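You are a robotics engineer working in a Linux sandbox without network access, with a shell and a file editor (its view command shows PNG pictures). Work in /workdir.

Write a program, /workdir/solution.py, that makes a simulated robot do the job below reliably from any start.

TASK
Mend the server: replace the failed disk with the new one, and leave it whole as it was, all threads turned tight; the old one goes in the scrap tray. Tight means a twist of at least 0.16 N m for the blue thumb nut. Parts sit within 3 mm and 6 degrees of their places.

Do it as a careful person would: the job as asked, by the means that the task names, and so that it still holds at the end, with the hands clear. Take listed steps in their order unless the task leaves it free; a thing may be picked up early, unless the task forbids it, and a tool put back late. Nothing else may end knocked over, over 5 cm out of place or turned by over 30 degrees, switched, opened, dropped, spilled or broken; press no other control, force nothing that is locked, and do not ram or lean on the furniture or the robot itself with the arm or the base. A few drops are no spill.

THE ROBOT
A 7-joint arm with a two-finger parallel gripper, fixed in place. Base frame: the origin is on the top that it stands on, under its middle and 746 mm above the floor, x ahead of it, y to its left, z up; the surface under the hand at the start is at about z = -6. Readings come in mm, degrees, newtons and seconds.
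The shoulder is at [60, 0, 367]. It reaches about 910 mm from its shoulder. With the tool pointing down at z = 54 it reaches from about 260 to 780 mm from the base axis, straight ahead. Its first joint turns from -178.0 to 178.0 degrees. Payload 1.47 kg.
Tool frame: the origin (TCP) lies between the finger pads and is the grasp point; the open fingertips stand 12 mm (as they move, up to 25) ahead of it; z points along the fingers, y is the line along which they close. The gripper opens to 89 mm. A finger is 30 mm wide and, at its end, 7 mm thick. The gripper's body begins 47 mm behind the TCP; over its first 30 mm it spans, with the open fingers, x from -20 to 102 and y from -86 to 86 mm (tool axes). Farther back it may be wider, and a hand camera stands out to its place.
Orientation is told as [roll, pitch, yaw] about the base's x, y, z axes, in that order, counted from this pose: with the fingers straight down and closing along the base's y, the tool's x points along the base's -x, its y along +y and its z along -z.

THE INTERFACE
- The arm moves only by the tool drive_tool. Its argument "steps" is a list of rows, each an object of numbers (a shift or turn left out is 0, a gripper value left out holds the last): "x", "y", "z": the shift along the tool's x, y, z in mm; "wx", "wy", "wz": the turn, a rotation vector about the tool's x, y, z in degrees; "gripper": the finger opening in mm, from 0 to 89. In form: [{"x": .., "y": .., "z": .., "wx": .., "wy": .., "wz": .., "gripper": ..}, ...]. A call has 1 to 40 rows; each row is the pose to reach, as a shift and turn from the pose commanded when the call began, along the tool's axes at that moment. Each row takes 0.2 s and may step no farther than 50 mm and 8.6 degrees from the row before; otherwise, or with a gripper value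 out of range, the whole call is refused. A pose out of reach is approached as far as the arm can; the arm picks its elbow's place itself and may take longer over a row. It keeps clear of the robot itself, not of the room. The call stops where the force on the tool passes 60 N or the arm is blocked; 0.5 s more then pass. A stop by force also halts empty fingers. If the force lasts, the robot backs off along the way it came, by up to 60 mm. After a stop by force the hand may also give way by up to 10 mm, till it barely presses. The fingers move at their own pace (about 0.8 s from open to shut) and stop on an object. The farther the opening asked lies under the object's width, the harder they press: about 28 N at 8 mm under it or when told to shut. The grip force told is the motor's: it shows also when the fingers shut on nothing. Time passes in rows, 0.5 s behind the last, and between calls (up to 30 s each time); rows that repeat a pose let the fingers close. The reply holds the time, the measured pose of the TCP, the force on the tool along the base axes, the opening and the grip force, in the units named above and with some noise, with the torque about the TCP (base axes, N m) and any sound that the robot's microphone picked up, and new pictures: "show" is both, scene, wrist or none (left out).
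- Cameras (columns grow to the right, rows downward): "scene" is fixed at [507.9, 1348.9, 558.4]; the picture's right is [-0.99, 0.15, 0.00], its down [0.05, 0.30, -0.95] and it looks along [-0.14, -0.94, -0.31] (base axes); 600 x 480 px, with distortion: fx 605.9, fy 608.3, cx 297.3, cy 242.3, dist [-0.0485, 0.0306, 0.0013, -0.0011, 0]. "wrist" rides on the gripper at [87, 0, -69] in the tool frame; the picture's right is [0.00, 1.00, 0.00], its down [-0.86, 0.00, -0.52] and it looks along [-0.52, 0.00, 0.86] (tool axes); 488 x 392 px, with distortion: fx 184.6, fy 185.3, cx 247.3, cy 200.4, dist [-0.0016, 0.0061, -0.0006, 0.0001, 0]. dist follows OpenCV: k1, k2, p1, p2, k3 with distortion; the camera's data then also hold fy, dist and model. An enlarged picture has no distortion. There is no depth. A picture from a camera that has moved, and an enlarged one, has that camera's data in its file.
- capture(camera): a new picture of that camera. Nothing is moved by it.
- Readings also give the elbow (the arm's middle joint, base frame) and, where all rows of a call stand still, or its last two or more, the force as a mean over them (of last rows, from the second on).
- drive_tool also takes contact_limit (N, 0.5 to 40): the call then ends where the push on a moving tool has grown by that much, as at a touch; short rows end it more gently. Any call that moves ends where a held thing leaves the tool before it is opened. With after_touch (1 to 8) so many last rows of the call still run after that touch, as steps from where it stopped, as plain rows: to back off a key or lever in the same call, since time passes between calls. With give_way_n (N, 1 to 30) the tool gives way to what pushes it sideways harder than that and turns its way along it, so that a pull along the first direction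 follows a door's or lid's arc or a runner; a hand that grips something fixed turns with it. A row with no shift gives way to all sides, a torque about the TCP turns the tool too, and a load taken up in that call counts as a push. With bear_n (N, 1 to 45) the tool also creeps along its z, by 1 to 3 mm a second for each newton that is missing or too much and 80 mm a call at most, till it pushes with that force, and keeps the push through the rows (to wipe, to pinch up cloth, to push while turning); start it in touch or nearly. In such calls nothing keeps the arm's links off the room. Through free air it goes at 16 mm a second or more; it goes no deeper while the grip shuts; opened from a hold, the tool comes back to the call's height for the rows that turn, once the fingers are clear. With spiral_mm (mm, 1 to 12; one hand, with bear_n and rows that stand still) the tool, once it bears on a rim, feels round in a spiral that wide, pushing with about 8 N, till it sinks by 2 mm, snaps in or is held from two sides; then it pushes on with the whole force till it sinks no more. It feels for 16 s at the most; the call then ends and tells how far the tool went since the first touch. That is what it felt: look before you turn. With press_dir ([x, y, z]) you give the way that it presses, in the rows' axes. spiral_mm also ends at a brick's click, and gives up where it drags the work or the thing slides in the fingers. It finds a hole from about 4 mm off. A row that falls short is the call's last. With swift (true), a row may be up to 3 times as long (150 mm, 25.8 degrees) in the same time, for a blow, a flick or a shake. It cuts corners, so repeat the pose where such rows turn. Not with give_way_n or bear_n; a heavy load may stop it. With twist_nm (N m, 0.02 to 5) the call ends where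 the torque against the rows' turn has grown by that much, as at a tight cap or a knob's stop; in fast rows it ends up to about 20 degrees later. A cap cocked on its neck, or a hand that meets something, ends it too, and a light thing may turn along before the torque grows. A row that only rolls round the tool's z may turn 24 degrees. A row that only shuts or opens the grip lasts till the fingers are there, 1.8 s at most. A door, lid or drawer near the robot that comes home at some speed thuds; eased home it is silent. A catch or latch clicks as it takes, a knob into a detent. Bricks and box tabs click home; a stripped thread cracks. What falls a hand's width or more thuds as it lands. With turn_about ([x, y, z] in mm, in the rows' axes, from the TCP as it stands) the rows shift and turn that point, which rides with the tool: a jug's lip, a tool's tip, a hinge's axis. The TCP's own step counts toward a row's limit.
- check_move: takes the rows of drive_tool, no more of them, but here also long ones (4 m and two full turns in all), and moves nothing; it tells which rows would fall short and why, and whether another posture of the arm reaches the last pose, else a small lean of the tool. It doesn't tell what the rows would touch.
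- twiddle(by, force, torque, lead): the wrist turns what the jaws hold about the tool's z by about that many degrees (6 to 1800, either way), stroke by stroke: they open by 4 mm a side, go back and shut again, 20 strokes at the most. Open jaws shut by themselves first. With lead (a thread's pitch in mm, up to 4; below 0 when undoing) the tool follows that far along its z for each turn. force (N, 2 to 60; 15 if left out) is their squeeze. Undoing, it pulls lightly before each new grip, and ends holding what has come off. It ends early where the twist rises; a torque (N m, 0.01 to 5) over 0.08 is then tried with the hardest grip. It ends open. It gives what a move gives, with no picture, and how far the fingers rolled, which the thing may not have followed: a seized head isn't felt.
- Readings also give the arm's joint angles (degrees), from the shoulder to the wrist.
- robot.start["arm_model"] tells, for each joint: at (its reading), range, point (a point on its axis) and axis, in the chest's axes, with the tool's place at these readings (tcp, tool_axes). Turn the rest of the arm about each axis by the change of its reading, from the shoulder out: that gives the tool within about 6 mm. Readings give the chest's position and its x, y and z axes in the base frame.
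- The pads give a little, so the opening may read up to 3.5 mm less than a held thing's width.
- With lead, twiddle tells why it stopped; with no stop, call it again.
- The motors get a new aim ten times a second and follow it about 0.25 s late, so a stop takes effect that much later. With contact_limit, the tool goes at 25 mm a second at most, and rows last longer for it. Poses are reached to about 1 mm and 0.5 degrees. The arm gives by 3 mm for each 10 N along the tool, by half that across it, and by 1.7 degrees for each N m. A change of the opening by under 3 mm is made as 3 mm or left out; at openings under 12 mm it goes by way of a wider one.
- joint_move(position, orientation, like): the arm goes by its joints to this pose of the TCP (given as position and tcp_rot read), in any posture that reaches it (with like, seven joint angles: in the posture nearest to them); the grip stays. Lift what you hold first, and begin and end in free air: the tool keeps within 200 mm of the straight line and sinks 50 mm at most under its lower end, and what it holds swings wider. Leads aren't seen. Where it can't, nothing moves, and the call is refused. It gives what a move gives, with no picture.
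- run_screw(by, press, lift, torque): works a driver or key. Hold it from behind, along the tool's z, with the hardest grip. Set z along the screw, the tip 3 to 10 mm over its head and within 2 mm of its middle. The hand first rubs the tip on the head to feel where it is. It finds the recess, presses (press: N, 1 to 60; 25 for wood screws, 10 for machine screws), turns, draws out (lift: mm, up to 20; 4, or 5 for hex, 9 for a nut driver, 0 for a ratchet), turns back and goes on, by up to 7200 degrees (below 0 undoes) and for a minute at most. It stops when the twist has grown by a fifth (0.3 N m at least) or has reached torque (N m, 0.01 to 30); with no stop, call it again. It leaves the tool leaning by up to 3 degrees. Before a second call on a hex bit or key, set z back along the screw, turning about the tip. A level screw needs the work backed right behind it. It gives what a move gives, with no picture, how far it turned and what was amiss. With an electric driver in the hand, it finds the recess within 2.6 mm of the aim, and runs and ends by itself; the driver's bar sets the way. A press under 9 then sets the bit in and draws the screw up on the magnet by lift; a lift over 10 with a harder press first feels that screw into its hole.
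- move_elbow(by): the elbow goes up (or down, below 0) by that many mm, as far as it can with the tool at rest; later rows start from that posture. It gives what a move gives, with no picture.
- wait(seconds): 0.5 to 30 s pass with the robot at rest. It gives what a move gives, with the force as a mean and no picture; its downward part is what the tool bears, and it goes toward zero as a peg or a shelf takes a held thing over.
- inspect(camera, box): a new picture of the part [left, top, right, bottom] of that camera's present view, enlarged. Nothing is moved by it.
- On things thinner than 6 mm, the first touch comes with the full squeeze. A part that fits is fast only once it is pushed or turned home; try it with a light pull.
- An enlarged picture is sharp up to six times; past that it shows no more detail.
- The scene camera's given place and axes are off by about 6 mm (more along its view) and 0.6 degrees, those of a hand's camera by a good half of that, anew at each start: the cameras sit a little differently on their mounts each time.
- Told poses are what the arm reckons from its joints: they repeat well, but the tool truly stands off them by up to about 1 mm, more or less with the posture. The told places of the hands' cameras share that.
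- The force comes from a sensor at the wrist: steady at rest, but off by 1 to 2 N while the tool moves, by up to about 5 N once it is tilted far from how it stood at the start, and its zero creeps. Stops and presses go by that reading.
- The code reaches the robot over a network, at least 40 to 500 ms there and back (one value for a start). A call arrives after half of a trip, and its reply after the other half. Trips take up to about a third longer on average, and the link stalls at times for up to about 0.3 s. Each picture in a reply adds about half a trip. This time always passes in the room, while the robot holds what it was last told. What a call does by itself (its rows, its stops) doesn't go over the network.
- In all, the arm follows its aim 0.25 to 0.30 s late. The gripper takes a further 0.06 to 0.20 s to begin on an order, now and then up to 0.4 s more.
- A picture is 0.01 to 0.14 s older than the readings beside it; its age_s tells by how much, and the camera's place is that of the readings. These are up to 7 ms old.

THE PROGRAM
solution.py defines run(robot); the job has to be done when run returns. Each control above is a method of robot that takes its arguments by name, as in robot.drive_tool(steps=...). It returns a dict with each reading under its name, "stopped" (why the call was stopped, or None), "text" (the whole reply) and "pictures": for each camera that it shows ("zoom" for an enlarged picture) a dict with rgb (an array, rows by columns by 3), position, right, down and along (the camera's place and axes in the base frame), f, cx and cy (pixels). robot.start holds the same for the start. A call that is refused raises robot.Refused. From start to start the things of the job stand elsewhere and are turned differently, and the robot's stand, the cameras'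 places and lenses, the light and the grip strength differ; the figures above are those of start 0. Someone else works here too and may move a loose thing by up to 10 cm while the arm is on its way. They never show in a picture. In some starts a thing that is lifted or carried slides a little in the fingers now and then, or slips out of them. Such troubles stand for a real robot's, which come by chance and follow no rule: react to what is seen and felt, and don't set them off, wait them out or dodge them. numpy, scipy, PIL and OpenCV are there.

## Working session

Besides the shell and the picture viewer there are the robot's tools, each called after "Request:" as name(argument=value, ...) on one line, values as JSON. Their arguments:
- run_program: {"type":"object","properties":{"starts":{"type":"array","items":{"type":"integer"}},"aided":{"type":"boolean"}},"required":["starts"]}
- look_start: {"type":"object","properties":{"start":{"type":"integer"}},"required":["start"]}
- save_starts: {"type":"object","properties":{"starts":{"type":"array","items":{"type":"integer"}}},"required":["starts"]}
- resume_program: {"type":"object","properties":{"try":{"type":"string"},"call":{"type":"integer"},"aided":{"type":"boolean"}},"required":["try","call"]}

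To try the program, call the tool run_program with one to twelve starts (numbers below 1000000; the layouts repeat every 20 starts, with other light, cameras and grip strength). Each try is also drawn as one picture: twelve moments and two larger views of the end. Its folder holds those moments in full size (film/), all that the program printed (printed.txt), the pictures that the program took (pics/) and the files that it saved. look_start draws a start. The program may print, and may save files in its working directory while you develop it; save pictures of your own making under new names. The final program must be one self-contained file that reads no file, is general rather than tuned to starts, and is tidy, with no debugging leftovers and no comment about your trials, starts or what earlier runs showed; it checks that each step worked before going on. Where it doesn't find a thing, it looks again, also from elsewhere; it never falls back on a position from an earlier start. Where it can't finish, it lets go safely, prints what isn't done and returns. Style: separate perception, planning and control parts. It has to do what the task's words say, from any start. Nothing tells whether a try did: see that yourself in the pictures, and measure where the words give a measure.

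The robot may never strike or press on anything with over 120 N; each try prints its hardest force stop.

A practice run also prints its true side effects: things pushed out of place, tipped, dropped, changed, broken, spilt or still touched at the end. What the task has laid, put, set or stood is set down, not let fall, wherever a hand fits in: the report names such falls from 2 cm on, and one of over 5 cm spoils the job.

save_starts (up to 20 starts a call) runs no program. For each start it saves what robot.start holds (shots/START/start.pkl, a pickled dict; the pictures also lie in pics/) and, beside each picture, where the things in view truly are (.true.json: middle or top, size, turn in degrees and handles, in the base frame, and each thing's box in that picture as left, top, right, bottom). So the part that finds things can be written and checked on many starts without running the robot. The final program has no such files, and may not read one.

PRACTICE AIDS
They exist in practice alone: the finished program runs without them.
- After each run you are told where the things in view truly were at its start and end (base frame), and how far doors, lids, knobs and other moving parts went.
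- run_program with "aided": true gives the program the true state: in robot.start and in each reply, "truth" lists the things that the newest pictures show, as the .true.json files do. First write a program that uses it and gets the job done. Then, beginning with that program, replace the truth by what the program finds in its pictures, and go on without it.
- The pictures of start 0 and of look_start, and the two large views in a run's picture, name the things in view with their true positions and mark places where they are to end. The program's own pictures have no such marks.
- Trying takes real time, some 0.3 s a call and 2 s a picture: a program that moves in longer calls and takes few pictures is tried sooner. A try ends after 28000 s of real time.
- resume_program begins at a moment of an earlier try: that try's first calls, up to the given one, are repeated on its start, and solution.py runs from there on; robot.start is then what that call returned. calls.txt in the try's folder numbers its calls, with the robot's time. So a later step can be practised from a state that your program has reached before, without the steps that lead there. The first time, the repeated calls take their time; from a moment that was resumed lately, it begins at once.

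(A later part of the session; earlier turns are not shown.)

```bash
cd /workdir && cat runs/018_start7/printed.txt
```

```text
range -78 132 24 ([-59, -2, 3, 137, 0, 46, 78], [84, -34, 662])
   ([-44, -2, -11, 137, -1, 46, -131], [82, -35, 662]) ([-48, -2, -8, 137, 0, 45, 78], [81, -34, 662])
   ([-37, -2, -18, 137, -1, 45, -132], [80, -36, 662]) ([-42, -2, -13, 137, -1, 46, 78], [81, -35, 662])
   ([-34, -2, -21, 137, -1, 45, -132], [79, -36, 662]) ([-40, -2, -16, 137, -1, 46, 79], [81, -36, 662])
   ([-32, -2, -23, 137, -1, 46, -131], [79, -37, 662]) ([-38, -2, -17, 137, -1, 46, 79], [80, -36, 662])
reset ([-57, -10, 2, 128, 0, 63, 78], [61, 2, 665]) 1.4000000000000057 [-0.08  0.21 -0.2   0.   -0.    0.01] time_s: 52.2
position: [295.9, -341.8, 330.2]
tcp_rot: [0.0,
  hold [ 0.14  0.   -0.1   0.    0.   -0.  ]
range -78 132 24 ([-56, -2, 1, 137, 0, 46, 78], [83, -34, 662])
   ([-43, -2, -13, 137, 0, 45, -132], [81, -35, 662]) ([-46, -2, -9, 137, 0, 46, 78], [82, -35, 662])
   ([-37, -2, -19, 137, -1, 45, -132], [80, -36, 662]) ([-42, -2, -14, 137, -1, 45, 79], [81, -35, 662])
   ([-34, -2, -22, 137, -1, 46, -131], [80, -37, 662]) ([-39, -2, -16, 137, -1, 45, 78], [80, -35, 662])
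   ([-32, -2, -24, 137, -1, 46, -132], [80, -37, 662]) ([-38, -2, -18, 137, -1, 46, 79], [80, -36, 662])
reset ([-60, -10, 4, 128, 1, 63, 77], [63, 3, 665]) 1.5 [ 0.35  0.22  0.    0.1  -0.1  -0.09] time_s: 104.7
position: [295.6, -342.1, 330.0]
tcp_rot: [-0.
  hold [-0.  -0.  -0.1 -0.1  0.  -0. ]
range -78 110 24 ([-59, -2, 4, 137, 0, 46, 78], [84, -33, 662])
   ([-46, -2, -10, 137, 0, 45, -110], [81, -34, 662]) ([-49, -2, -7, 137, 0, 46, 78], [81, -34, 662])
   ([-39, -2, -16, 137, -1, 46, -110], [80, -35, 662]) ([-43, -2, -13, 137, 0, 46, 78], [81, -35, 662])
   ([-35, -2, -20, 137, -2, 46, -109], [80, -36, 662]) ([-40, -2, -15, 137, -1, 46, 78], [80, -35, 662])
   ([-33, -3, -22, 137, -2, 45, -109], [79, -36, 662]) ([-38, -2, -17, 137, -1, 46, 78], [80, -36, 662])
reset ([-61, -10, 5, 128, 1, 63, 77], [63, 3, 665]) 1.4000000000000057 [-0.72  0.4  -0.6   0.    0.   -0.19] time_s: 153.9
position: [296.2, -341.2, 330.6]
tcp_rot: [0.0
  hold [0.21 0.08 0.   0.   0.   0.  ]
range -78 132 12 ([-60, -2, 4, 137, 0, 46, 78], [84, -34, 662])
   ([-44, -2, -11, 137, -1, 45, -131], [82, -35, 662]) ([-48, -2, -8, 137, 0, 46, 78], [82, -35, 662])
   ([-37, -2, -18, 137, -1, 45, -131], [80, -36, 662]) ([-42, -2, -14, 137, -1, 45, 79], [81, -35, 662])
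   ([-34, -3, -22, 137, -1, 45, -131], [79, -36, 662]) ([-39, -2, -16, 137, -1, 45, 79], [80, -35, 662])
   ([-32, -3, -24, 137, -2, 45, -131], [78, -36, 662]) ([-38, -2, -18, 137, -1, 45, 79], [80, -36, 662])
reset ([-51, -10, -4, 128, -1, 63, 106], [56, -1, 665]) 1.3000000000000114 [ 0.24  0.51 -0.3   0.2   0.2   0.01] time_s: 221.3
position: [295.6, -341.6, 330.3]
tcp_rot: [-0.
  hold [ 0.13 -0.06 -0.1  -0.   -0.   -0.  ]
range -105 105 24 ([-50, -2, -5, 137, -1, 45, 106], [82, -34, 662])
   ([-39, -2, -16, 137, -1, 45, -104], [80, -35, 662]) ([-44, -2, -12, 137, -1, 45, 106], [81, -35, 662])
   ([-35, -2, -20, 137, -1, 46, -105], [80, -36, 662]) ([-41, -2, -15, 137, -1, 45, 106], [80, -35, 662])
   ([-33, -2, -22, 137, -1, 45, -104], [79, -36, 662]) ([-39, -2, -16, 137, -1, 45, 106], [80, -36, 662])
   ([-32, -2, -23, 137, -2, 45, -104], [79, -36, 662]) ([-38, -2, -18, 137, -1, 46, 106], [81, -36, 662])
```

```bash
cd /workdir && ls && ls dev src && wc -l src/*
```

```text
dev
pics
runs
shots
solution.py
src
start0
survey.py
dev:
base.py
build.sh
cal2.pkl
cal4.pkl
cal5.pkl
debug.py
e1.py
e10.py
e11.py
e2.py
e3.py
e4.py
e5.py
e6.py
e7.py
e8.py
e9.py
ed.py
lib.py
mk.sh
mont.py
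rect.py
show.py
t1.py
t2.py
t3.py
t4.py
t5.py
t6.py
t7.py
tight.py
x1.py

src:
00_head.py
10_shapes.py
20_perception.py
30_planning.py
40_control.py
50_job.py
   75 src/00_head.py
  229 src/10_shapes.py
  287 src/20_perception.py
  122 src/30_planning.py
  148 src/40_control.py
  537 src/50_job.py
 1398 total
Start 1 has random slips (hood slipped out once at lift). Bar/fan go on studs fine with 1mm offset. runs/011_start1 call 429 = bar+fan back, hood just gripped on mat.
Without hood, nut slid down the stud w/o engaging thread.
Replays (resume) are NOT deterministic unless cached; slips seen right at lift-off (fan, hood stayed near place).
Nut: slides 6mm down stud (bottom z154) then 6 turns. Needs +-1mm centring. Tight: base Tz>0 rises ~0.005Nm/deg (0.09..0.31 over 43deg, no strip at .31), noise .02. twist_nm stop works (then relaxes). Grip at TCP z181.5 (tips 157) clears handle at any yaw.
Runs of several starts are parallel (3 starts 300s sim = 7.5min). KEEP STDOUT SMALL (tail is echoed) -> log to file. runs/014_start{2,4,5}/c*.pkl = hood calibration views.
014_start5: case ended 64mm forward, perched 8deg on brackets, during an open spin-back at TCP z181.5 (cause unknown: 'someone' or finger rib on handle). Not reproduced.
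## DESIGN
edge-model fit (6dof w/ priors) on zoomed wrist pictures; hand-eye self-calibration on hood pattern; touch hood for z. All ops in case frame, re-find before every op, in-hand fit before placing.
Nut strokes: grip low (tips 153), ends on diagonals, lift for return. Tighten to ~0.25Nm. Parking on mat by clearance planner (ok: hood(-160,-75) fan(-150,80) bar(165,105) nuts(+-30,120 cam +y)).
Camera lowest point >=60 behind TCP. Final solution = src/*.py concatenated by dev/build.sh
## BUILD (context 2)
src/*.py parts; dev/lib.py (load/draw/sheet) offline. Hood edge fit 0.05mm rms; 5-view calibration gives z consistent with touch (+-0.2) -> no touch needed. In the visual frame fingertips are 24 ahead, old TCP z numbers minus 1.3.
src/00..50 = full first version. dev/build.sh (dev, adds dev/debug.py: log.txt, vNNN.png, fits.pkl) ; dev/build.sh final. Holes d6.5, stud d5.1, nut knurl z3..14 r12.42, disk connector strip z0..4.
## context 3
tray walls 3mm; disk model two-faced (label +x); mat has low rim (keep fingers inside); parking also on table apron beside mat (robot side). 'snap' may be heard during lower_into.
```

```bash
cd /workdir && cat src/00_head.py src/10_shapes.py
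```

```text
"""Mend the server: open it, swap the failed disk for the new one, and close it again.

The file has five parts: geometry, the shapes of the things, perception, planning and
control.  Lengths are in mm and angles in degrees; a pose is a 4 x 4 matrix.
"""
from collections import namedtuple
from itertools import combinations, product

import cv2
import numpy as np
from scipy.optimize import least_squares
from scipy.spatial.transform import Rotation


class Trouble(Exception):
    """A step did not work out; it may be tried again."""


# ======================================================================================
# Geometry
# ======================================================================================

def pose(x=0.0, y=0.0, z=0.0, rx=0.0, ry=0.0, rz=0.0):
    """The pose with this shift and this rotation vector."""
    result = np.eye(4)
    result[:3, :3] = Rotation.from_rotvec([rx, ry, rz], degrees=True).as_matrix()
    result[:3, 3] = x, y, z
    return result


def inverse(frame):
    return np.linalg.inv(frame)


def offset(frame, other):
    """Shift and rotation vector that lead from one pose to the other, in the first one's axes."""
    step = inverse(frame) @ other
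    return np.r_[step[:3, 3], Rotation.from_matrix(step[:3, :3]).as_rotvec(degrees=True)]


def carry(frame, points):
    """Points given in a frame, in the axes that the frame is given in."""
    return np.asarray(points, float) @ frame[:3, :3].T + frame[:3, 3]


def heading(frame):
    """Where the frame's x axis points, seen from above."""
    return np.degrees(np.arctan2(-frame[0, 1], frame[1, 1])) + (180 if frame[2, 2] < 0 else 0)


def bearing(vector):
    return np.degrees(np.arctan2(vector[1], vector[0]))


def lean(frame):
    """How far the frame's z axis is from the vertical."""
    return np.degrees(np.arccos(min(1.0, abs(frame[2, 2]))))


def upright(frame):
    return pose(*frame[:3, 3], rz=heading(frame))


def raised(frame, by):
    return pose(z=by) @ frame


def wrap(angle, period=360.0):
    return (angle + period / 2) % period - period / 2


def unit(vectors):
    return vectors / (np.linalg.norm(vectors, axis=-1, keepdims=True) + 1e-12)


# ======================================================================================
# Shapes: what the things look like.  Each has its origin under its middle, z up.
# ======================================================================================

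# How the colour (r, g, b) changes on crossing an edge inward.
ANY = (0.0, 0.0, 0.0)
LIGHTER = (0.58, 0.58, 0.58)
DARKER = (-0.58, -0.58, -0.58)


class Shape:
    """Edges, coloured spots and solids of a thing, in its own frame."""

    def __init__(self, period=180, aliases=()):
        self.period = period                 # its outline is the same after this turn (0: round)
        self.aliases = aliases               # moves after which it looks much the same
        self.edges = np.zeros((0, 12))       # point, direction, inward direction, colour change
        self.spots = []                      # (colour, points)
        self.solids = []                     # (low corner, high corner, is an upright cylinder)
        self.posts = []                      # cylinders whose outline shows: x, y, radius, z0, z1

    def add(self, points, along, inward, change):
        columns = np.broadcast_arrays(points, along, inward, change)
        self.edges = np.vstack([self.edges, np.hstack(columns)])

    def line(self, start, end, inward=(0, 0, 0), change=ANY, step=3.0):
        start, end = np.array(start, float), np.array(end, float)
        count = max(1, int(np.linalg.norm(end - start) / step))
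        shares = (np.arange(count)[:, None] + 0.5) / count
        self.add(start + shares * (end - start), unit(end - start), inward, change)

    def rectangle(self, x, y, z, length, width, change=ANY, step=3.0):
        a, b = length / 2, width / 2
        for side in (-1, 1):
            self.line((x - a, y + side * b, z), (x + a, y + side * b, z), (0, -side, 0), change, step)
            self.line((x + side * a, y - b, z), (x + side * a, y + b, z), (-side, 0, 0), change, step)

    def ring(self, x, y, z, radius, change=ANY, count=24):
        angle = np.arange(count) * 2 * np.pi / count
        out = np.c_[np.cos(angle), np.sin(angle), 0 * angle]
        self.add((x, y, z) + radius * out, np.cross((0, 0, 1), out), -out, change)

    def paint(self, colour, xs, ys, zs):
        self.spots.append((colour, np.array(list(product(xs, ys, zs)), float)))

    def box(self, x, y, length, width, z0, z1):
        low, high = (x - length / 2, y - width / 2, z0), (x + length / 2, y + width / 2, z1)
        self.solids.append((np.array(low), np.array(high), False))

    def walls(self, length, width, thickness, height):
        for side in (-1, 1):
            self.box(0, side * (width - thickness) / 2, length, thickness, 0, height)
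            self.box(side * (length - thickness) / 2, 0, thickness, width, 0, height)

    def cylinder(self, x, y, radius, z0, z1):
        low, high = (x - radius, y - radius, z0), (x + radius, y + radius, z1)
        self.solids.append((np.array(low), np.array(high), True))

    def bounds(self):
        return (np.min([solid[0] for solid in self.solids], axis=0),
                np.max([solid[1] for solid in self.solids], axis=0))

    def edges_from(self, eye):
        """All edges, with the outlines of the cylinders as they show from this point."""
        outlines = Shape()
        for x, y, radius, z0, z1 in self.posts:
            toward = np.array([eye[0] - x, eye[1] - y, 0.0])
            near = radius / max(np.linalg.norm(toward), 1.01 * radius)
            for side in (-1, 1):
                out = near * unit(toward) + side * np.sqrt(1 - near ** 2) * np.cross((0, 0, 1), unit(toward))
                outlines.line((x, y, z0) + radius * out, (x, y, z1) + radius * out, step=1.5)
        return np.vstack([self.edges, outlines.edges])

    def hides(self, points, eye, margin):
        """Which points the solids, grown by the margin, hide from the eye."""
        ray = eye - points + 1e-9
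        hidden = np.zeros(len(points), bool)
        for low, high, is_round in self.solids:
            ends = (low - margin - points) / ray, (high + margin - points) / ray
            enter, leave = np.minimum(*ends).max(1).clip(0), np.maximum(*ends).min(1).clip(None, 1)
            if is_round:
                start, flat = points[:, :2] - (low + high)[:2] / 2, ray[:, :2]
                square = (flat ** 2).sum(1)
                middle = -(start * flat).sum(1) / square
                miss = ((start + middle[:, None] * flat) ** 2).sum(1)
                half = np.sqrt((((high[0] - low[0]) / 2 + margin) ** 2 - miss).clip(0) / square)
                enter, leave = np.maximum(enter, middle - half), np.minimum(leave, middle + half)
            hidden |= enter < leave
        return hidden


STUDS = (-58.0, 58.0)                        # along the server's x
SLOTS = (-36.0, -12.0, 12.0, 36.0)
STUD_TOP = 160.0
DISK_SEAT, BAR_SEAT, FAN_SEAT, HOOD_SEAT, NUT_SEAT = 14.0, 122.0, 132.0, 84.0, 148.0
NUT_HEIGHT, DISK_HEIGHT, MAT_HEIGHT = 14.0, 108.0, 6.0


def hood_shape():
    shape = Shape(aliases=[pose(x) for x in (-12, -6, 6, 12)])
    shape.box(0, 0, 148, 86, 0, 64)
    shape.box(0, 0, 52, 14, 64, 81)
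    shape.rectangle(0, 0, 64, 148, 86)
    for x, y in product(np.arange(-45, 46, 6), (-26, 26)):
        shape.rectangle(x, y, 64, 2.8, 20, DARKER, step=9)
    for x in STUDS:
        shape.ring(x, 0, 64, 3.25, DARKER, count=16)
    shape.paint('grey', (-68, -52, 52, 68), (-34, -22, 22, 34), [64])
    return shape


def fan_shape():
    shape = Shape()
    shape.box(0, 0, 96, 48, 0, 14)
    shape.box(0, 0, 134, 24, 0, 14)
    for end, side, z in product((-1, 1), (-1, 1), (0, 14)):
        shape.line((end * 5, side * 24, z), (end * 43, side * 24, z))
        shape.line((end * 49, side * 12, z), (end * 65, side * 12, z))
        shape.line((end * 67, 0, z), (end * 67, side * 10, z), step=2)
    for end in (-1, 1):
        shape.ring(end * 24, 0, 14, 6.3, LIGHTER)
        shape.ring(end * 24, 0, 14, 8.45)
        shape.ring(end * 24, 0, 14, 21.85)
        shape.ring(end * 58, 0, 14, 3.25, count=16)
    shape.paint('grey', (-50, -24, 0, 24, 50), (-7, 7), [14])
    return shape


def bar_shape():
    shape = Shape()
    shape.box(0, 0, 134, 24, 0, 10)
    for z, side in product((0, 10), (-1, 1)):
        shape.line((-65, side * 12, z), (65, side * 12, z), step=4)
        shape.line((side * 67, -10, z), (side * 67, 10, z), step=1.5)
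    for x in STUDS:
        shape.ring(x, 0, 10, 3.25, count=16)
    shape.paint('yellow', np.arange(-60, 61, 15), (-8, 8), [10])
    return shape


def nut_shape():
    shape = Shape(period=0)
    shape.cylinder(0, 0, 12.42, 3, NUT_HEIGHT)
    shape.cylinder(0, 0, 6, 0, 3)
    shape.ring(0, 0, NUT_HEIGHT, 12.42, count=50)
    shape.ring(0, 0, 3, 12.42, count=38)
    shape.ring(0, 0, NUT_HEIGHT, 2.8, count=16)
    shape.paint('blue', (-7, -4, 4, 7), (-7, -4, 4, 7), [NUT_HEIGHT])
    return shape


def disk_shape(colour, tint=ANY):
    """A disk with its light face toward x.  Cap and tags have a colour; the foot is keyed."""
    shape = Shape(aliases=[pose(rz=180)])
    shape.box(0, 0, 7, 70, 0, 107.7)
    for side, change in ((-1, tint), (1, DARKER)):
        shape.line((side * 3.5, -33, 107.7), (side * 3.5, 33, 107.7))
        shape.line((-2.7, side * 35, 107.7), (2.7, side * 35, 107.7), step=0.8)
        shape.line((side * 3.5, -33, 100), (side * 3.5, 33, 100), step=6)
        for way in (-1, 1):
            shape.line((way * 3.5, side * 35, 30), (way * 3.5, side * 35, 106), step=4)
            shape.line((side * 4.4, -21, 89 + 8 * way), (side * 4.4, 21, 89 + 8 * way), (0, 0, -way), change)
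            shape.line((side * 4.4, 22 * way, 82), (side * 4.4, 22 * way, 96), (0, -way, 0), change)
    shape.line((3.5, -22, 4.3), (3.5, 22, 4.3), (0, 0, 1), LIGHTER, step=2)
    shape.line((3.5, -22, 0), (3.5, 22, 0), (0, 0, 1), DARKER, step=4)
    shape.line((-3.5, -22, 4), (-3.5, 11, 4))
    shape.line((-3.5, 13, 0), (-3.5, 22, 0))
    angle = np.radians(np.arange(-70, 71, 7))
    out = np.c_[0 * angle, np.sin(angle), -np.cos(angle)]
    shape.add((-4.2, 0, 68.5) + 14.3 * out, np.cross((1, 0, 0), out), -out, LIGHTER)
    shape.paint(colour, [0], (-30, -22, 22, 30), [DISK_HEIGHT])
    shape.paint(colour, (-3.5, 3.5), np.arange(-28, 29, 8), [104])
    return shape


def tray_shape():
    shape = Shape()
    shape.walls(106, 140, 3, 30)
    shape.rectangle(0, 0, 30, 106, 140, step=4)
    shape.rectangle(0, 0, 30, 100, 134, step=8)
    shape.rectangle(0, 0, 0, 106, 140, step=8)
    shape.paint('red', (-46, 46), np.arange(-60, 61, 20), [30])
    return shape


def stud_shape(places=(0.0,), foot=NUT_SEAT + 2):
    shape = Shape(period=0)
    for x in places:
        shape.cylinder(x, 0, 2.55, 0, STUD_TOP - 1.1)
        shape.ring(x, 0, STUD_TOP, 1.48, count=16)
        shape.ring(x, 0, STUD_TOP - 1.1, 2.55, count=16)
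        shape.posts.append((x, 0, 2.55, foot, STUD_TOP - 2))
    return shape


def case_shape():
    shape = stud_shape(STUDS, foot=125)
    shape.period = 180
    shape.walls(148, 86, 2.5, HOOD_SEAT)
    shape.rectangle(0, 0, HOOD_SEAT, 148, 86, step=4)
    return shape


def mat_shape():
    shape = Shape()
    shape.box(0, 0, 660, 280, -MAT_HEIGHT, 0)
    shape.rectangle(0, 0, 0, 660, 280, step=12)
    shape.paint('green', np.arange(-315, 316, 70), (-125, 125), [0])
    return shape


def hand_shape(opening, whole=False):
    """Fingers, knuckles and body in the tool's frame; the whole hand also has the camera."""
    shape = Shape()
    for side in (-1, 1):
        shape.box(0, side * (opening / 2 + 6.5), 30, 13, -30, fingertip(opening))
        shape.box(0, side * (opening / 2 + 21), 36, 42, -60, -20)
    shape.box(0, 0, 80, 124, -300, -47)
    if whole:
        shape.box(0, 0, 120, 110, -300, -95)
        shape.box(80, 0, 90, 60, -200, -60)
    return shape


def fingertip(opening):
    """How far the fingertips stand ahead of the TCP."""
    return float(np.interp(opening, (36, 48, 70, 89), (24, 23, 18, 12)))
```

```bash
cd /workdir && cat src/20_perception.py
```

```text
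# ======================================================================================
# Perception: pictures in, poses out
# ======================================================================================

# Middle hue, how far the hue may be off, and least saturation.
COLOURS = {'blue': (213, 26, 0.3), 'yellow': (50, 18, 0.5), 'red': (-2, 24, 0.36),
           'green': (135, 50, 0.14), 'deep green': (130, 35, 0.32)}

# How far a thing may be from where it is expected: shifts and turns in its own axes.
RESTING = (6, 6, 0.3, 0.1, 0.1, 6)
LOOSE = (6, 6, 5, 3, 3, 6)
GRIPPED = (2, 0.5, 2, 0.3, 2, 0.5)
GRIPPED_ROUND = (1, 0.5, 0.7, 0.3, 1, 0.1)

FOUND = 0.68                                 # the least support of a fit that is believed

Fit = namedtuple('Fit', 'pose support')      # support: share of the edges that were found
Match = namedtuple('Match', 'points normals pixels weights scale')


def colour_mask(rgb, colour):
    """Which of these pixels have the named colour."""
    hsv = cv2.cvtColor(np.asarray(rgb, np.float32).reshape(1, -1, 3) / 255, cv2.COLOR_RGB2HSV)
    hue, saturation, value = np.moveaxis(hsv.reshape(np.shape(rgb)), -1, 0)
    if colour == 'grey':
        return (saturation < 0.38) | (value < 0.1)
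    middle, spread, least = COLOURS[colour]
    return (abs(wrap(hue - middle)) < spread) & (saturation > least) & (value > 0.07)


class View:
    """A picture with its camera; `screens` are the (shape, pose) of what may be in the way."""

    def __init__(self, picture, mount=np.eye(4), screens=()):
        self.rgb = cv2.GaussianBlur(np.asarray(picture['rgb'], np.float32), (0, 0), 0.9)
        self.focal = picture['f']
        self.centre = np.array([picture['cx'], picture['cy']]) - 0.5
        self.told = pose(*picture['position'])
        axes = np.array([picture['right'], picture['down'], picture['along']]).T
        self.told[:3, :3] = Rotation.from_matrix(axes).as_matrix()
        self.camera = self.told @ mount
        self.screens = list(screens)

    def pixels(self, local):
        """Where points given in the camera's frame show."""
        return self.centre + self.focal * local[..., :2] / np.maximum(local[..., 2:], 1.0)

    def project(self, points):
        return self.pixels(carry(inverse(self.camera), points))

    def on_level(self, pixels, z):
        """The points at this height that show at these pixels."""
        flat = (np.atleast_2d(pixels) - self.centre) / self.focal
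        rays = np.c_[flat, np.ones(len(flat))] @ self.camera[:3, :3].T
        eye = self.camera[:3, 3]
        return eye + rays * (z - eye[2]) / np.minimum(rays[:, 2:], -1e-3)

    def holds(self, pixels):
        return ((pixels > 2) & (pixels < np.array(self.rgb.shape[1::-1]) - 3)).all(-1)

    def sample(self, pixels, image=None):
        """The picture's values (or those of an image like it) at a table of pixels."""
        pixels = np.asarray(pixels, np.float32)
        border = cv2.BORDER_REPLICATE if image is None else cv2.BORDER_CONSTANT
        return cv2.remap(self.rgb if image is None else image, pixels, None, cv2.INTER_LINEAR,
                         borderMode=border)

    def shows(self, shape, place, points):
        """Which points of a shape are in the picture and not hidden."""
        eye, world = self.camera[:3, 3], carry(place, points)
        seen = self.holds(self.project(world)) & ~shape.hides(points, carry(inverse(place), eye), -0.15)
        lifted = world + 3 * unit(eye - world)       # clear of whatever the thing lies on
        for other, where in self.screens:
            if other is not shape:
                back = inverse(where)
                seen &= ~other.hides(carry(back, lifted), carry(back, eye), 0.8)
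        return seen

    def grain(self, blur):
        """The way that edges run at each pixel, as cosine and sine of twice their angle."""
        across, down = (cv2.Sobel(self.rgb, -1, *order) / (8 * (self.rgb.mean(2, keepdims=True) + 40))
                        for order in ((1, 0), (0, 1)))
        power = (across ** 2 + down ** 2).sum(2, keepdims=True)
        field = np.dstack([(across ** 2 - down ** 2).sum(2), (2 * across * down).sum(2)])
        field = cv2.GaussianBlur(field / (power + 0.03 ** 2), (0, 0), blur) * max(1.0, blur / 1.5)
        return field / np.maximum(1, np.linalg.norm(field, axis=2, keepdims=True))

    def visible_edges(self, shape, place):
        edges = shape.edges_from(carry(inverse(place), self.camera[:3, 3]))
        return edges[self.shows(shape, place, edges[:, :3])]

    def trace(self, edges, place):
        """Pixels, inward normals and pixels per mm of a shape's edges."""
        frame = inverse(self.camera) @ place
        local = carry(frame, edges[:, :3])
        pixels = self.pixels(local)
        along = unit(self.pixels(carry(frame, edges[:, :3] + 0.1 * edges[:, 3:6])) - pixels)
        inward = self.pixels(carry(frame, edges[:, :3] + 0.1 * edges[:, 6:9])) - pixels
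        normals = along[:, ::-1] * (1, -1)
        normals[(normals * inward).sum(1) < 0] *= -1
        return pixels, normals, self.focal / np.maximum(local[:, 2], 1.0)


def match_edges(view, edges, place, reach):
    """For each edge point, the likeliest edge in the picture within about `reach` mm across it."""
    pixels, normals, scale = view.trace(edges, place)
    span = np.maximum(reach * scale, 1.5)
    steps = np.arange(-int(span.max()) - 3, int(span.max()) + 4)
    line = pixels[:, None] + steps[:, None] * normals[:, None]
    aside = (normals[:, ::-1] * (1, -1))[:, None]
    profile = np.mean([view.sample(line + k * aside) for k in (-1.5, 0, 1.5)], axis=0)
    slope = np.gradient(profile, axis=1) / (profile.mean((1, 2), keepdims=True) + 40)
    change = edges[:, None, 9:]
    strength = np.where(change.any(2), (slope * change).sum(2), np.linalg.norm(slope, axis=2)).clip(0)
    left, middle, right = strength[:, :-2], strength[:, 1:-1], strength[:, 2:]
    at = steps[1:-1] + (0.5 * (right - left) / np.maximum(2 * middle - left - right, 1e-9)).clip(-1, 1)
    sharp = np.linalg.norm(slope - cv2.blur(slope, (13, 1)), axis=2)[:, 1:-1] > 0.012    # unlike a shadow's
    clear = ((middle >= left) & (middle > right) & (middle > 0.018) & sharp) * middle / (middle + 0.05)
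    merit = clear * (1 - (at / (1.3 * span[:, None])) ** 2).clip(0)
    best = np.arange(len(edges)), merit.argmax(1)
    weights = clear[best] * (merit[best] > 0)
    return Match(edges[:, :3], normals, pixels + at[best][:, None] * normals, weights, scale)


def misfit(view, match, frame):
    """How far (mm) each edge lies from its match, with the shape at `frame` before the camera."""
    return ((view.pixels(carry(frame, match.points)) - match.pixels) * match.normals).sum(1) / match.scale


def refine(view, shape, guess, slack, reach=2.5):
    """Fit a shape's edges to a picture.  `slack` tells how far the guess may be off, for the
    three shifts and three turns in the shape's own axes."""
    place, stiffness = guess, np.diag(1 / np.square(slack))
    for width in (reach, reach, 0.6 * reach, 1.0, 0.7, 0.6):
        edges = view.visible_edges(shape, place)
        if len(edges) < 12:
            return Fit(guess, 0.0)
        match = match_edges(view, edges, place, width)
        width = max(width, 1.2 / np.median(match.scale))
        for _ in range(3):
            frame = inverse(view.camera) @ place
            error = misfit(view, match, frame)
            slopes = np.array([misfit(view, match, frame @ step) - error for step in NUDGES]).T / NUDGE
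            weights = match.weights / (1 + (error / (0.4 * width)) ** 2) * 1500 / len(edges)
            pull = slopes.T @ (weights * error) + stiffness @ offset(guess, place)
            place = place @ pose(*-np.linalg.solve(slopes.T * weights @ slopes + stiffness, pull))
    error = misfit(view, match, inverse(view.camera) @ place)
    found = np.mean((match.weights > 0) & (abs(error) < 0.8 * width))
    return Fit(place, found * min(1.0, 0.4 + colour_share(view, shape, place)))


NUDGE = 0.01
NUDGES = [pose(*step) for step in NUDGE * np.eye(6)]


def colour_share(view, shape, place):
    """The share of a shape's visible spots that have their colour."""
    hits = []
    for colour, points in shape.spots:
        points = points[view.shows(shape, place, points)]
        if len(points):
            hits.extend(colour_mask(view.sample(view.project(carry(place, points))[None]), colour)[0])
    return np.mean(hits) if hits else 1.0


def search(view, shape, guess, radius, turn, count=6):
    """The likeliest poses of a shape within this distance and turn of a guess, at its height."""
    low, high = shape.bounds()
    scale = view.focal / np.linalg.norm(carry(guess, (0, 0, high[2])) - view.camera[:3, 3])
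    step = max(min(radius / 12, 2.0), 1.2 / scale)
    grain = view.grain(0.7 * step * scale)
    masks = {colour: colour_mask(view.rgb, colour).astype(np.float32) for colour, _ in shape.spots}
    turn = min(turn, shape.period / 2)
    angles = np.linspace(-turn, turn, 1 + 2 * int(np.radians(turn) * max(high[:2]) / (1.5 * step) + 0.5))
    tiles = int(np.ceil(radius / 40))
    centres = (2 * np.arange(tiles) + 1 - tiles) * radius / tiles
    fine = np.arange(-radius / tiles, radius / tiles, step)
    shifts = np.array([(x, y, 0) for x, y in product(fine, fine)])
    moved = (shifts @ view.camera[:3, :3])[:, None].astype(np.float32)
    ranked = []
    for x, y, angle in product(centres, centres, angles):
        place = pose(*guess[:3, 3] + (x, y, 0), rz=angle) @ pose(*-guess[:3, 3]) @ guess
        frame = inverse(view.camera) @ place
        if not view.holds(view.pixels(carry(frame, (0, 0, high[2])) + moved)).any():
            continue
        eye = inverse(frame)[:3, 3]
        edges = shape.edges_from(eye)
        edges = edges[~shape.hides(edges[:, :3], eye, -0.15)]
        edges = edges[np.linspace(0, len(edges) - 1, min(len(edges), 110)).astype(int)]
        normals = view.trace(edges, place)[1]
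        doubled = np.c_[normals[:, 0] ** 2 - normals[:, 1] ** 2, 2 * normals[:, 0] * normals[:, 1]]
        met = view.sample(view.pixels(carry(frame, edges[:, :3]).astype(np.float32) + moved), grain)
        score = met.reshape(len(shifts), -1) @ doubled.ravel() / len(edges)
        for colour, points in shape.spots:
            score += 0.4 * view.sample(view.pixels(carry(frame, points) + moved), masks[colour]).mean(1)
        ranked += [(score[k], pose(*shifts[k]) @ place) for k in np.argsort(-score)[:12]]
    chosen = []
    for _, place in sorted(ranked, key=lambda entry: -entry[0]):
        if all(np.linalg.norm(carry(place, low) - carry(other, low)) > 2.5 * step for other in chosen):
            chosen.append(place)
            if len(chosen) == count:
                break
    return chosen


def locate(view, shape, guess, slack, radius=8, turn=6):
    """The best fit of a shape near a guess."""
    fits = [refine(view, shape, start, slack) for start in [guess] + search(view, shape, guess, radius, turn)]
    best = max(fits, key=lambda fit: fit.support)
    fits += [refine(view, shape, best.pose @ alias, slack) for alias in shape.aliases]
    return max(fits, key=lambda fit: fit.support)


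def calibrate(views, shape, places):
    """How the hand camera truly sits on its mount, from views of one thing that stood still.
    Gives the correction, the thing's pose and the misfit that is left (mm)."""
    matches = [match_edges(view, view.visible_edges(shape, place), place, 0.6)
               for view, place in zip(views, places)]

    def errors(change):
        mount, place = pose(*change[:6]), places[-1] @ pose(*change[6:])
        return np.concatenate([misfit(view, match, inverse(view.told @ mount) @ place) * np.sqrt(match.weights)
                               for view, match in zip(views, matches)] + [change[:3] / 8, change[3:6]])

    best = least_squares(errors, np.zeros(12))
    return pose(*best.x[:6]), places[-1] @ pose(*best.x[6:]), np.std(best.fun)


def spot_server(view):
    """Poses of the server that pairs of blue nuts over a green mat suggest, likeliest first."""
    count, _, stats, centres = cv2.connectedComponentsWithStats(colour_mask(view.rgb, 'blue').astype(np.uint8))
    eye, height = view.camera[:3, 3], NUT_SEAT + 10
    blobs = []
    for k in range(1, count):
        point = view.on_level(centres[k], height)[0]
        size = np.sqrt(stats[k, cv2.CC_STAT_AREA]) * ((point - eye) @ view.camera[:3, 2]) / view.focal
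        if 9 < size < 36:
            blobs.append((point, size))
    around = np.array([(x, y, 0) for x in range(-200, 201, 40) for y in (-100, -70, 70, 100)])
    ranked = []
    for (one, size), (other, other_size) in combinations(blobs, 2):
        apart = abs(np.linalg.norm(one - other) - (STUDS[1] - STUDS[0]))
        place = pose(*(one + other)[:2] / 2, rz=bearing(one - other))
        if apart < 35 and 300 < np.hypot(*place[:2, 3]) < 760:
            green = colour_mask(view.sample(view.project(carry(place, around))[None]), 'green').mean()
            if green > 0.25:
                ranked.append((apart / 20 + abs(size - other_size) / 8 - 3 * green, place))
    return [place for _, place in sorted(ranked, key=lambda entry: entry[0])]


def locate_hood(view, server):
    """The hood of a roughly known server, while neither its height nor the camera is sure."""
    fits = [locate(view, hood_shape(), server @ pose(z=HOOD_SEAT + rise), (9, 9, 9, 1, 1, 4), 16, 5)
            for rise in range(-20, 21, 8)]
    best = max(fits, key=lambda fit: fit.support)
    return locate(view, hood_shape(), best.pose, (9, 9, 9, 1, 1, 4))


def locate_held(view, shape, guess, tool):
    """The fit of a shape between the fingers, where it may have slid or swivelled."""
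    slack = GRIPPED if shape.period else GRIPPED_ROUND
    fit = refine(view, shape, guess, slack)
    if fit.support >= 0.88:
        return fit
    pivot = tool @ pose(z=15)
    slid = [pivot @ pose(x, 0, z, ry=turn) @ inverse(pivot) @ guess
            for x, z, turn in product((-5, 0, 5), (-3, 0, 3, 6, 9), (-10, -5, 0, 5, 10))]
    best = max((refine(view, shape, start, GRIPPED) for start in slid), key=lambda each: each.support)
    return refine(view, shape, best.pose, GRIPPED) if best.support > fit.support + 0.05 else fit


def clutter(view, points):
    """Which of these points of a plain top are unlike the rest in colour or brightness."""
    rgb = view.sample(view.project(points)[None])[0] + 10
    seen = view.shows(Shape(), np.eye(4), points)
    ratio = np.log(rgb / np.median(rgb[seen] if seen.any() else rgb, axis=0))
    return seen & ((abs(ratio.mean(1)) > 0.8) | (np.ptp(ratio, axis=1) > 0.35))


def failed_slots(view, server):
    """The slots whose disk has a red cap."""
    red = disk_shape('red')
    points = red.spots[0][1]
    return [x for x in SLOTS if colour_mask(
        view.sample(view.project(carry(server @ pose(x, 0, DISK_SEAT), points))[None]), 'red').mean() > 0.6]
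```

```bash
cd /workdir && cat src/30_planning.py src/40_control.py
```

```text
# ======================================================================================
# Planning: poses of things in, poses of the tool out
# ======================================================================================

# The TCP's height over the thing's foot, the width held, and the opening that clears it.
Grip = namedtuple('Grip', 'height width opening')

DOWNWARD = pose(rx=180)                      # turns an upright frame into a tool's


class Thing:
    """Something on the bench, and where it was last seen.  A part of the server also has a
    grip, a seat in the server's frame, and the height over it at which it meets its guides."""

    def __init__(self, name, shape, grip=None, seat=None, entry=0.0):
        self.name, self.shape, self.grip, self.seat, self.entry = name, shape, grip, seat, entry
        self.place = None
        self.mounted = seat is not None


def tool_over(place, height, camera):
    """The tool pointing down a thing's z axis, with its camera side toward a heading."""
    return place @ pose(z=height, rz=camera - heading(place)) @ DOWNWARD


def outward(place):
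    """The heading along a thing's x axis that leads away from the base: easiest for the wrist."""
    away = bearing(place[:2, 3])
    return away + wrap(heading(place) - away, 180)


def lookout(point, height, camera):
    """The tool tilted so that the hand camera looks straight down, near a point."""
    return tool_over(pose(*point), height, camera) @ pose(ry=30)


def stroke_ends(stud, server):
    """The widest two camera headings between which the wrist can roll over a stud, such that
    the fingers open clear of the hood's handle at both."""
    away = bearing(stud[:2, 3])
    free = [camera for camera in away + np.arange(-130, 131) if abs(wrap(camera - heading(server), 180)) < 52]
    return free[0], free[-1]


def extent(low, high, frame):
    """The upright box around a box that is given in a frame."""
    corners = carry(frame, list(product(*zip(low, high))))
    return corners.min(0), corners.max(0)


def apron(mat):
    """Points of the bench along the mat's long side toward the robot, in the mat's frame."""
    side = np.sign(inverse(mat)[1, 3])
    return np.array([(x, side * y, -MAT_HEIGHT) for x in range(-260, 261, 10) for y in range(145, 286, 10)], float)


def hand_boxes(tool, opening):
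    return [extent(low, high, tool) for low, high, _ in hand_shape(opening, whole=True).solids]


def clearance(boxes, blocks, shifts=np.zeros((1, 3))):
    """How far the boxes stay from those blocks that reach up to them, for each shift."""
    return np.min([np.full(len(shifts), 99.0)]
                  + [np.maximum(shifts + box[0] - block[1], block[0] - shifts - box[1])[:, :2].max(1)
                     for box, block in product(boxes, blocks) if box[0][2] < block[1][2] + 10], axis=0)


def parking_place(part, camera, mat, blocks):
    """A place near the server, on the mat or else beside it, where a part and the hand on it are
    clear of the blocks (given in the mat's frame)."""
    turn = pose(rz=camera - heading(mat))
    boxes = [extent(*part.shape.bounds(), turn)]
    boxes += hand_boxes(tool_over(turn, part.grip.height, heading(turn)), part.grip.opening)
    beside = apron(mat)
    for low, high in (mat_shape().bounds(), (beside.min(0), beside.max(0))):
        spots = np.array(list(product(np.arange(low[0], high[0], 5), np.arange(low[1], high[1], 5), high[2:])))
        reach = np.linalg.norm(carry(mat, spots)[:, :2], axis=1)
        room = [clearance(boxes, blocks, spots), reach - 290, 735 - reach]
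        for near, far in boxes:
            overhang = (5, 5) if near[2] < 10 else (200, 60)
            room.append((np.minimum(high - spots - far, spots + near - low)[:, :2] + overhang).min(1))
        room = np.min(room, axis=0)
        best = np.argmax(30 * np.minimum(room, 22) - np.linalg.norm(spots, axis=1))
        if room[best] >= 16:
            return mat @ pose(*spots[best]) @ turn
    raise Trouble(f'there is no room to set the {part.name} down')


def tipping_path(tray, hold, side, last_tilt):
    """Tool poses that stand the held disk's foot on the tray's floor and then lay it back, so
    that it swivels between the pads.  `hold` is its pose in the tool's frame; the hand ends at
    the tray's end toward the camera (side 1) or at the other (-1)."""
    along = upright(tray) @ pose(rz=90)
    frame = along @ pose(rz=outward(along) - heading(along))
    swivel = np.array([0, 0, 9.0])
    foot = hold[:3, 3] - swivel
    length, askew = np.hypot(foot[0], foot[2]), np.degrees(np.arctan2(foot[0], foot[2]))
    angles = np.arange(28, 76.1, 1.5)
    path = []
    for angle, tilt in zip(angles, np.linspace(angles[0] + side * askew, last_tilt, len(angles))):
        sine, cosine = np.sin(np.radians(angle)), np.cos(np.radians(angle))
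        at = (side * (length * sine - DISK_HEIGHT / 2), 0, 4 + 3.5 * sine + length * cosine)
        path.append(frame @ pose(*at, ry=side * tilt) @ DOWNWARD @ pose(*-swivel))
    return path


def glide(start, end, spin, step, eased=True):
    """Poses along the straight line from one tool pose to another, turning by `spin` about the
    vertical on the way."""
    shift = end[:3, 3] - start[:3, 3]
    tilt = offset(start, pose(rz=-spin) @ end)[3:]
    count = max(np.linalg.norm(shift) / step, (abs(spin) + np.linalg.norm(tilt)) / 8, 1e-6)
    count = int(np.ceil(count + (1.5 if eased and count > 0.2 else 0)))
    pace = np.minimum(np.arange(1, count + 1), np.arange(count, 0, -1)).clip(None, 2.5 if eased else 1)
    path = []
    for share in np.cumsum(pace) / pace.sum():
        between = pose(rz=share * spin) @ start @ pose(0, 0, 0, *share * tilt)
        between[:3, 3] = start[:3, 3] + share * shift
        path.append(between)
    return path


# ======================================================================================
# Control: the arm, the cameras and the job
# ======================================================================================

class Arm:
    """Moves of the tool, each checked against the readings."""

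    def __init__(self, robot):
        self.robot = robot
        self.sounds = []
        self.note(robot.start)
        self.aim = self.tool                 # the commanded pose, which rows are counted from

    def note(self, reply):
        self.reply = reply
        self.tool = pose(*reply['position'])
        self.tool[:3, :3] = Rotation.from_euler('xyz', reply['tcp_rot'], degrees=True).as_matrix() * (-1, 1, -1)
        self.opening = reply['grip_width']
        if reply.get('heard'):
            self.sounds.append(str(reply['heard']))

    def push(self):
        """The force against the fingers' direction."""
        return -np.dot(self.reply['force'], self.tool[:3, 2])

    def twist(self):
        """The torque against tightening."""
        return -np.dot(self.reply['torque'], self.tool[:3, 2])

    def rows(self, path):
        return [dict(zip(('x', 'y', 'z', 'wx', 'wy', 'wz'), offset(self.aim, tool).tolist())) for tool in path]

    def send(self, rows, **limits):
        """Run rows.  True if they ended at the touch or twist that was asked for."""
        self.note(self.robot.drive_tool(steps=rows, **limits))
        self.aim = self.aim @ pose(*(rows[-1].get(key, 0) for key in ('x', 'y', 'z', 'wx', 'wy', 'wz')))
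        stopped, miss = self.reply['stopped'], abs(offset(self.aim, self.tool))
        if stopped:
            self.aim = self.tool
            if 'asked' not in stopped.split(';')[0]:
                raise Trouble(stopped.split(';')[0])
        elif miss[:3].max() > 5 + 0.5 * np.linalg.norm(self.reply['force']) or miss[3:].max() > 5:
            self.aim = self.tool
            raise Trouble('the arm fell short of its aim')
        return bool(stopped)

    def follow(self, path, opening=None, **limits):
        """Go through poses, a row for each."""
        while path:
            turned = np.cumsum([np.linalg.norm(offset(a, b)[3:]) for a, b in zip([self.aim] + path, path[:40])])
            count = max(1, int((turned < 172).sum()))
            rows = self.rows(path[:count])
            if opening is not None:
                rows[0]['gripper'] = opening
            if self.send(rows, **limits):
                return True
            path = path[count:]
        return False

    def route(self, stops, step, eased=True):
        """Poses by way of these stops, along which the wrist never turns through its limit."""
        path, start, wrist = [], self.aim, -self.reply['joint angles'][6]
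        wrist += wrap(heading(start) - bearing(start[:2, 3]) - wrist)
        for end in stops:
            swing = wrap(bearing(end[:2, 3]) - bearing(start[:2, 3]))
            spin = wrap(heading(end) - heading(start))
            if abs(spin) > 5:
                spin = wrap(wrist + spin - swing) - wrist + swing
            path += glide(start, end, spin, step, eased)
            start, wrist = end, wrist + spin - swing
        return path

    def move(self, *stops, step=40, opening=None):
        self.follow(self.route(stops, step), opening)

    def feel(self, target, limit, step=5):
        """Go straight toward a pose.  True if a touch of this many newtons ended the move."""
        return self.follow(self.route([target], step, eased=False), contact_limit=limit)

    def trim(self, within=0.35):
        """Take out what the tool still misses of its aim."""
        target = self.aim
        for _ in range(4):
            miss = offset(self.tool, target)
            if np.hypot(*miss[:2]) < within and abs(miss[2]) < 2 * within and abs(miss[3:]).max() < within:
                break
            self.follow([self.aim @ pose(*0.7 * miss)])
            self.aim = target

    def reaches(self, path):
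        return 'every row is in reach' in self.robot.check_move(steps=self.rows(path))['text']

    def open(self, opening):
        self.send([{'gripper': opening}])

    def shut(self, width):
        """Grip something of this width."""
        self.send([{'gripper': width - 12 if width >= 24 else 0}])
        self.check_width(width)

    def holds(self, width):
        return abs(self.opening - width + 0.5) <= 3.5

    def check_width(self, width):
        if not self.holds(width):
            raise Trouble(f'the fingers are {self.opening:.0f} mm apart, not {width:.0f}')

    @staticmethod
    def roll_rows(angle, step, sink=0.0, depth=0.0):
        """Rows that roll the tool about its z (clockwise from above) while it sinks from a depth."""
        count = int(np.ceil(abs(angle) / step))
        return [{'wz': angle * k / count, 'z': depth + sink * k / count} for k in range(1, count + 1)]


class Cameras:
    """Undistorted pictures, enlarged to what matters."""

    def __init__(self, robot, arm):
        self.robot, self.arm = robot, arm
        self.wide = View(robot.start['pictures']['wrist'])
        self.on_tool = inverse(arm.tool) @ self.wide.told
        self.mount = np.eye(4)

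    def enlarge(self, camera, box):
        return self.robot.inspect(camera=camera, box=[int(edge) for edge in box])['pictures']['zoom']

    def scene(self):
        height, width = self.robot.start['pictures']['scene']['rgb'].shape[:2]
        return View(self.enlarge('scene', (0, 0, width - 1, height - 1)))

    def wrist(self, points=None, screens=()):
        """The hand camera's view of these points, or its whole view."""
        size = np.array(self.wide.rgb.shape[1::-1]) - 1.0
        low, high = 0 * size, size
        if points is not None:
            self.wide.camera = self.arm.tool @ self.on_tool @ self.mount
            pixels = self.wide.project(points).clip(0, size)
            low, high = pixels.min(0), pixels.max(0)
        span = size * max(((high - low) / size).max(), 1 / 6)
        corner = ((low + high - span) / 2).clip(0, size - span)
        view = View(self.enlarge('wrist', np.r_[corner, corner + span]), self.mount, screens)
        view.screens.append((hand_shape(self.arm.opening), self.tool_of(view)))
        return view

    def tool_of(self, view):
        return view.told @ inverse(self.on_tool)
```

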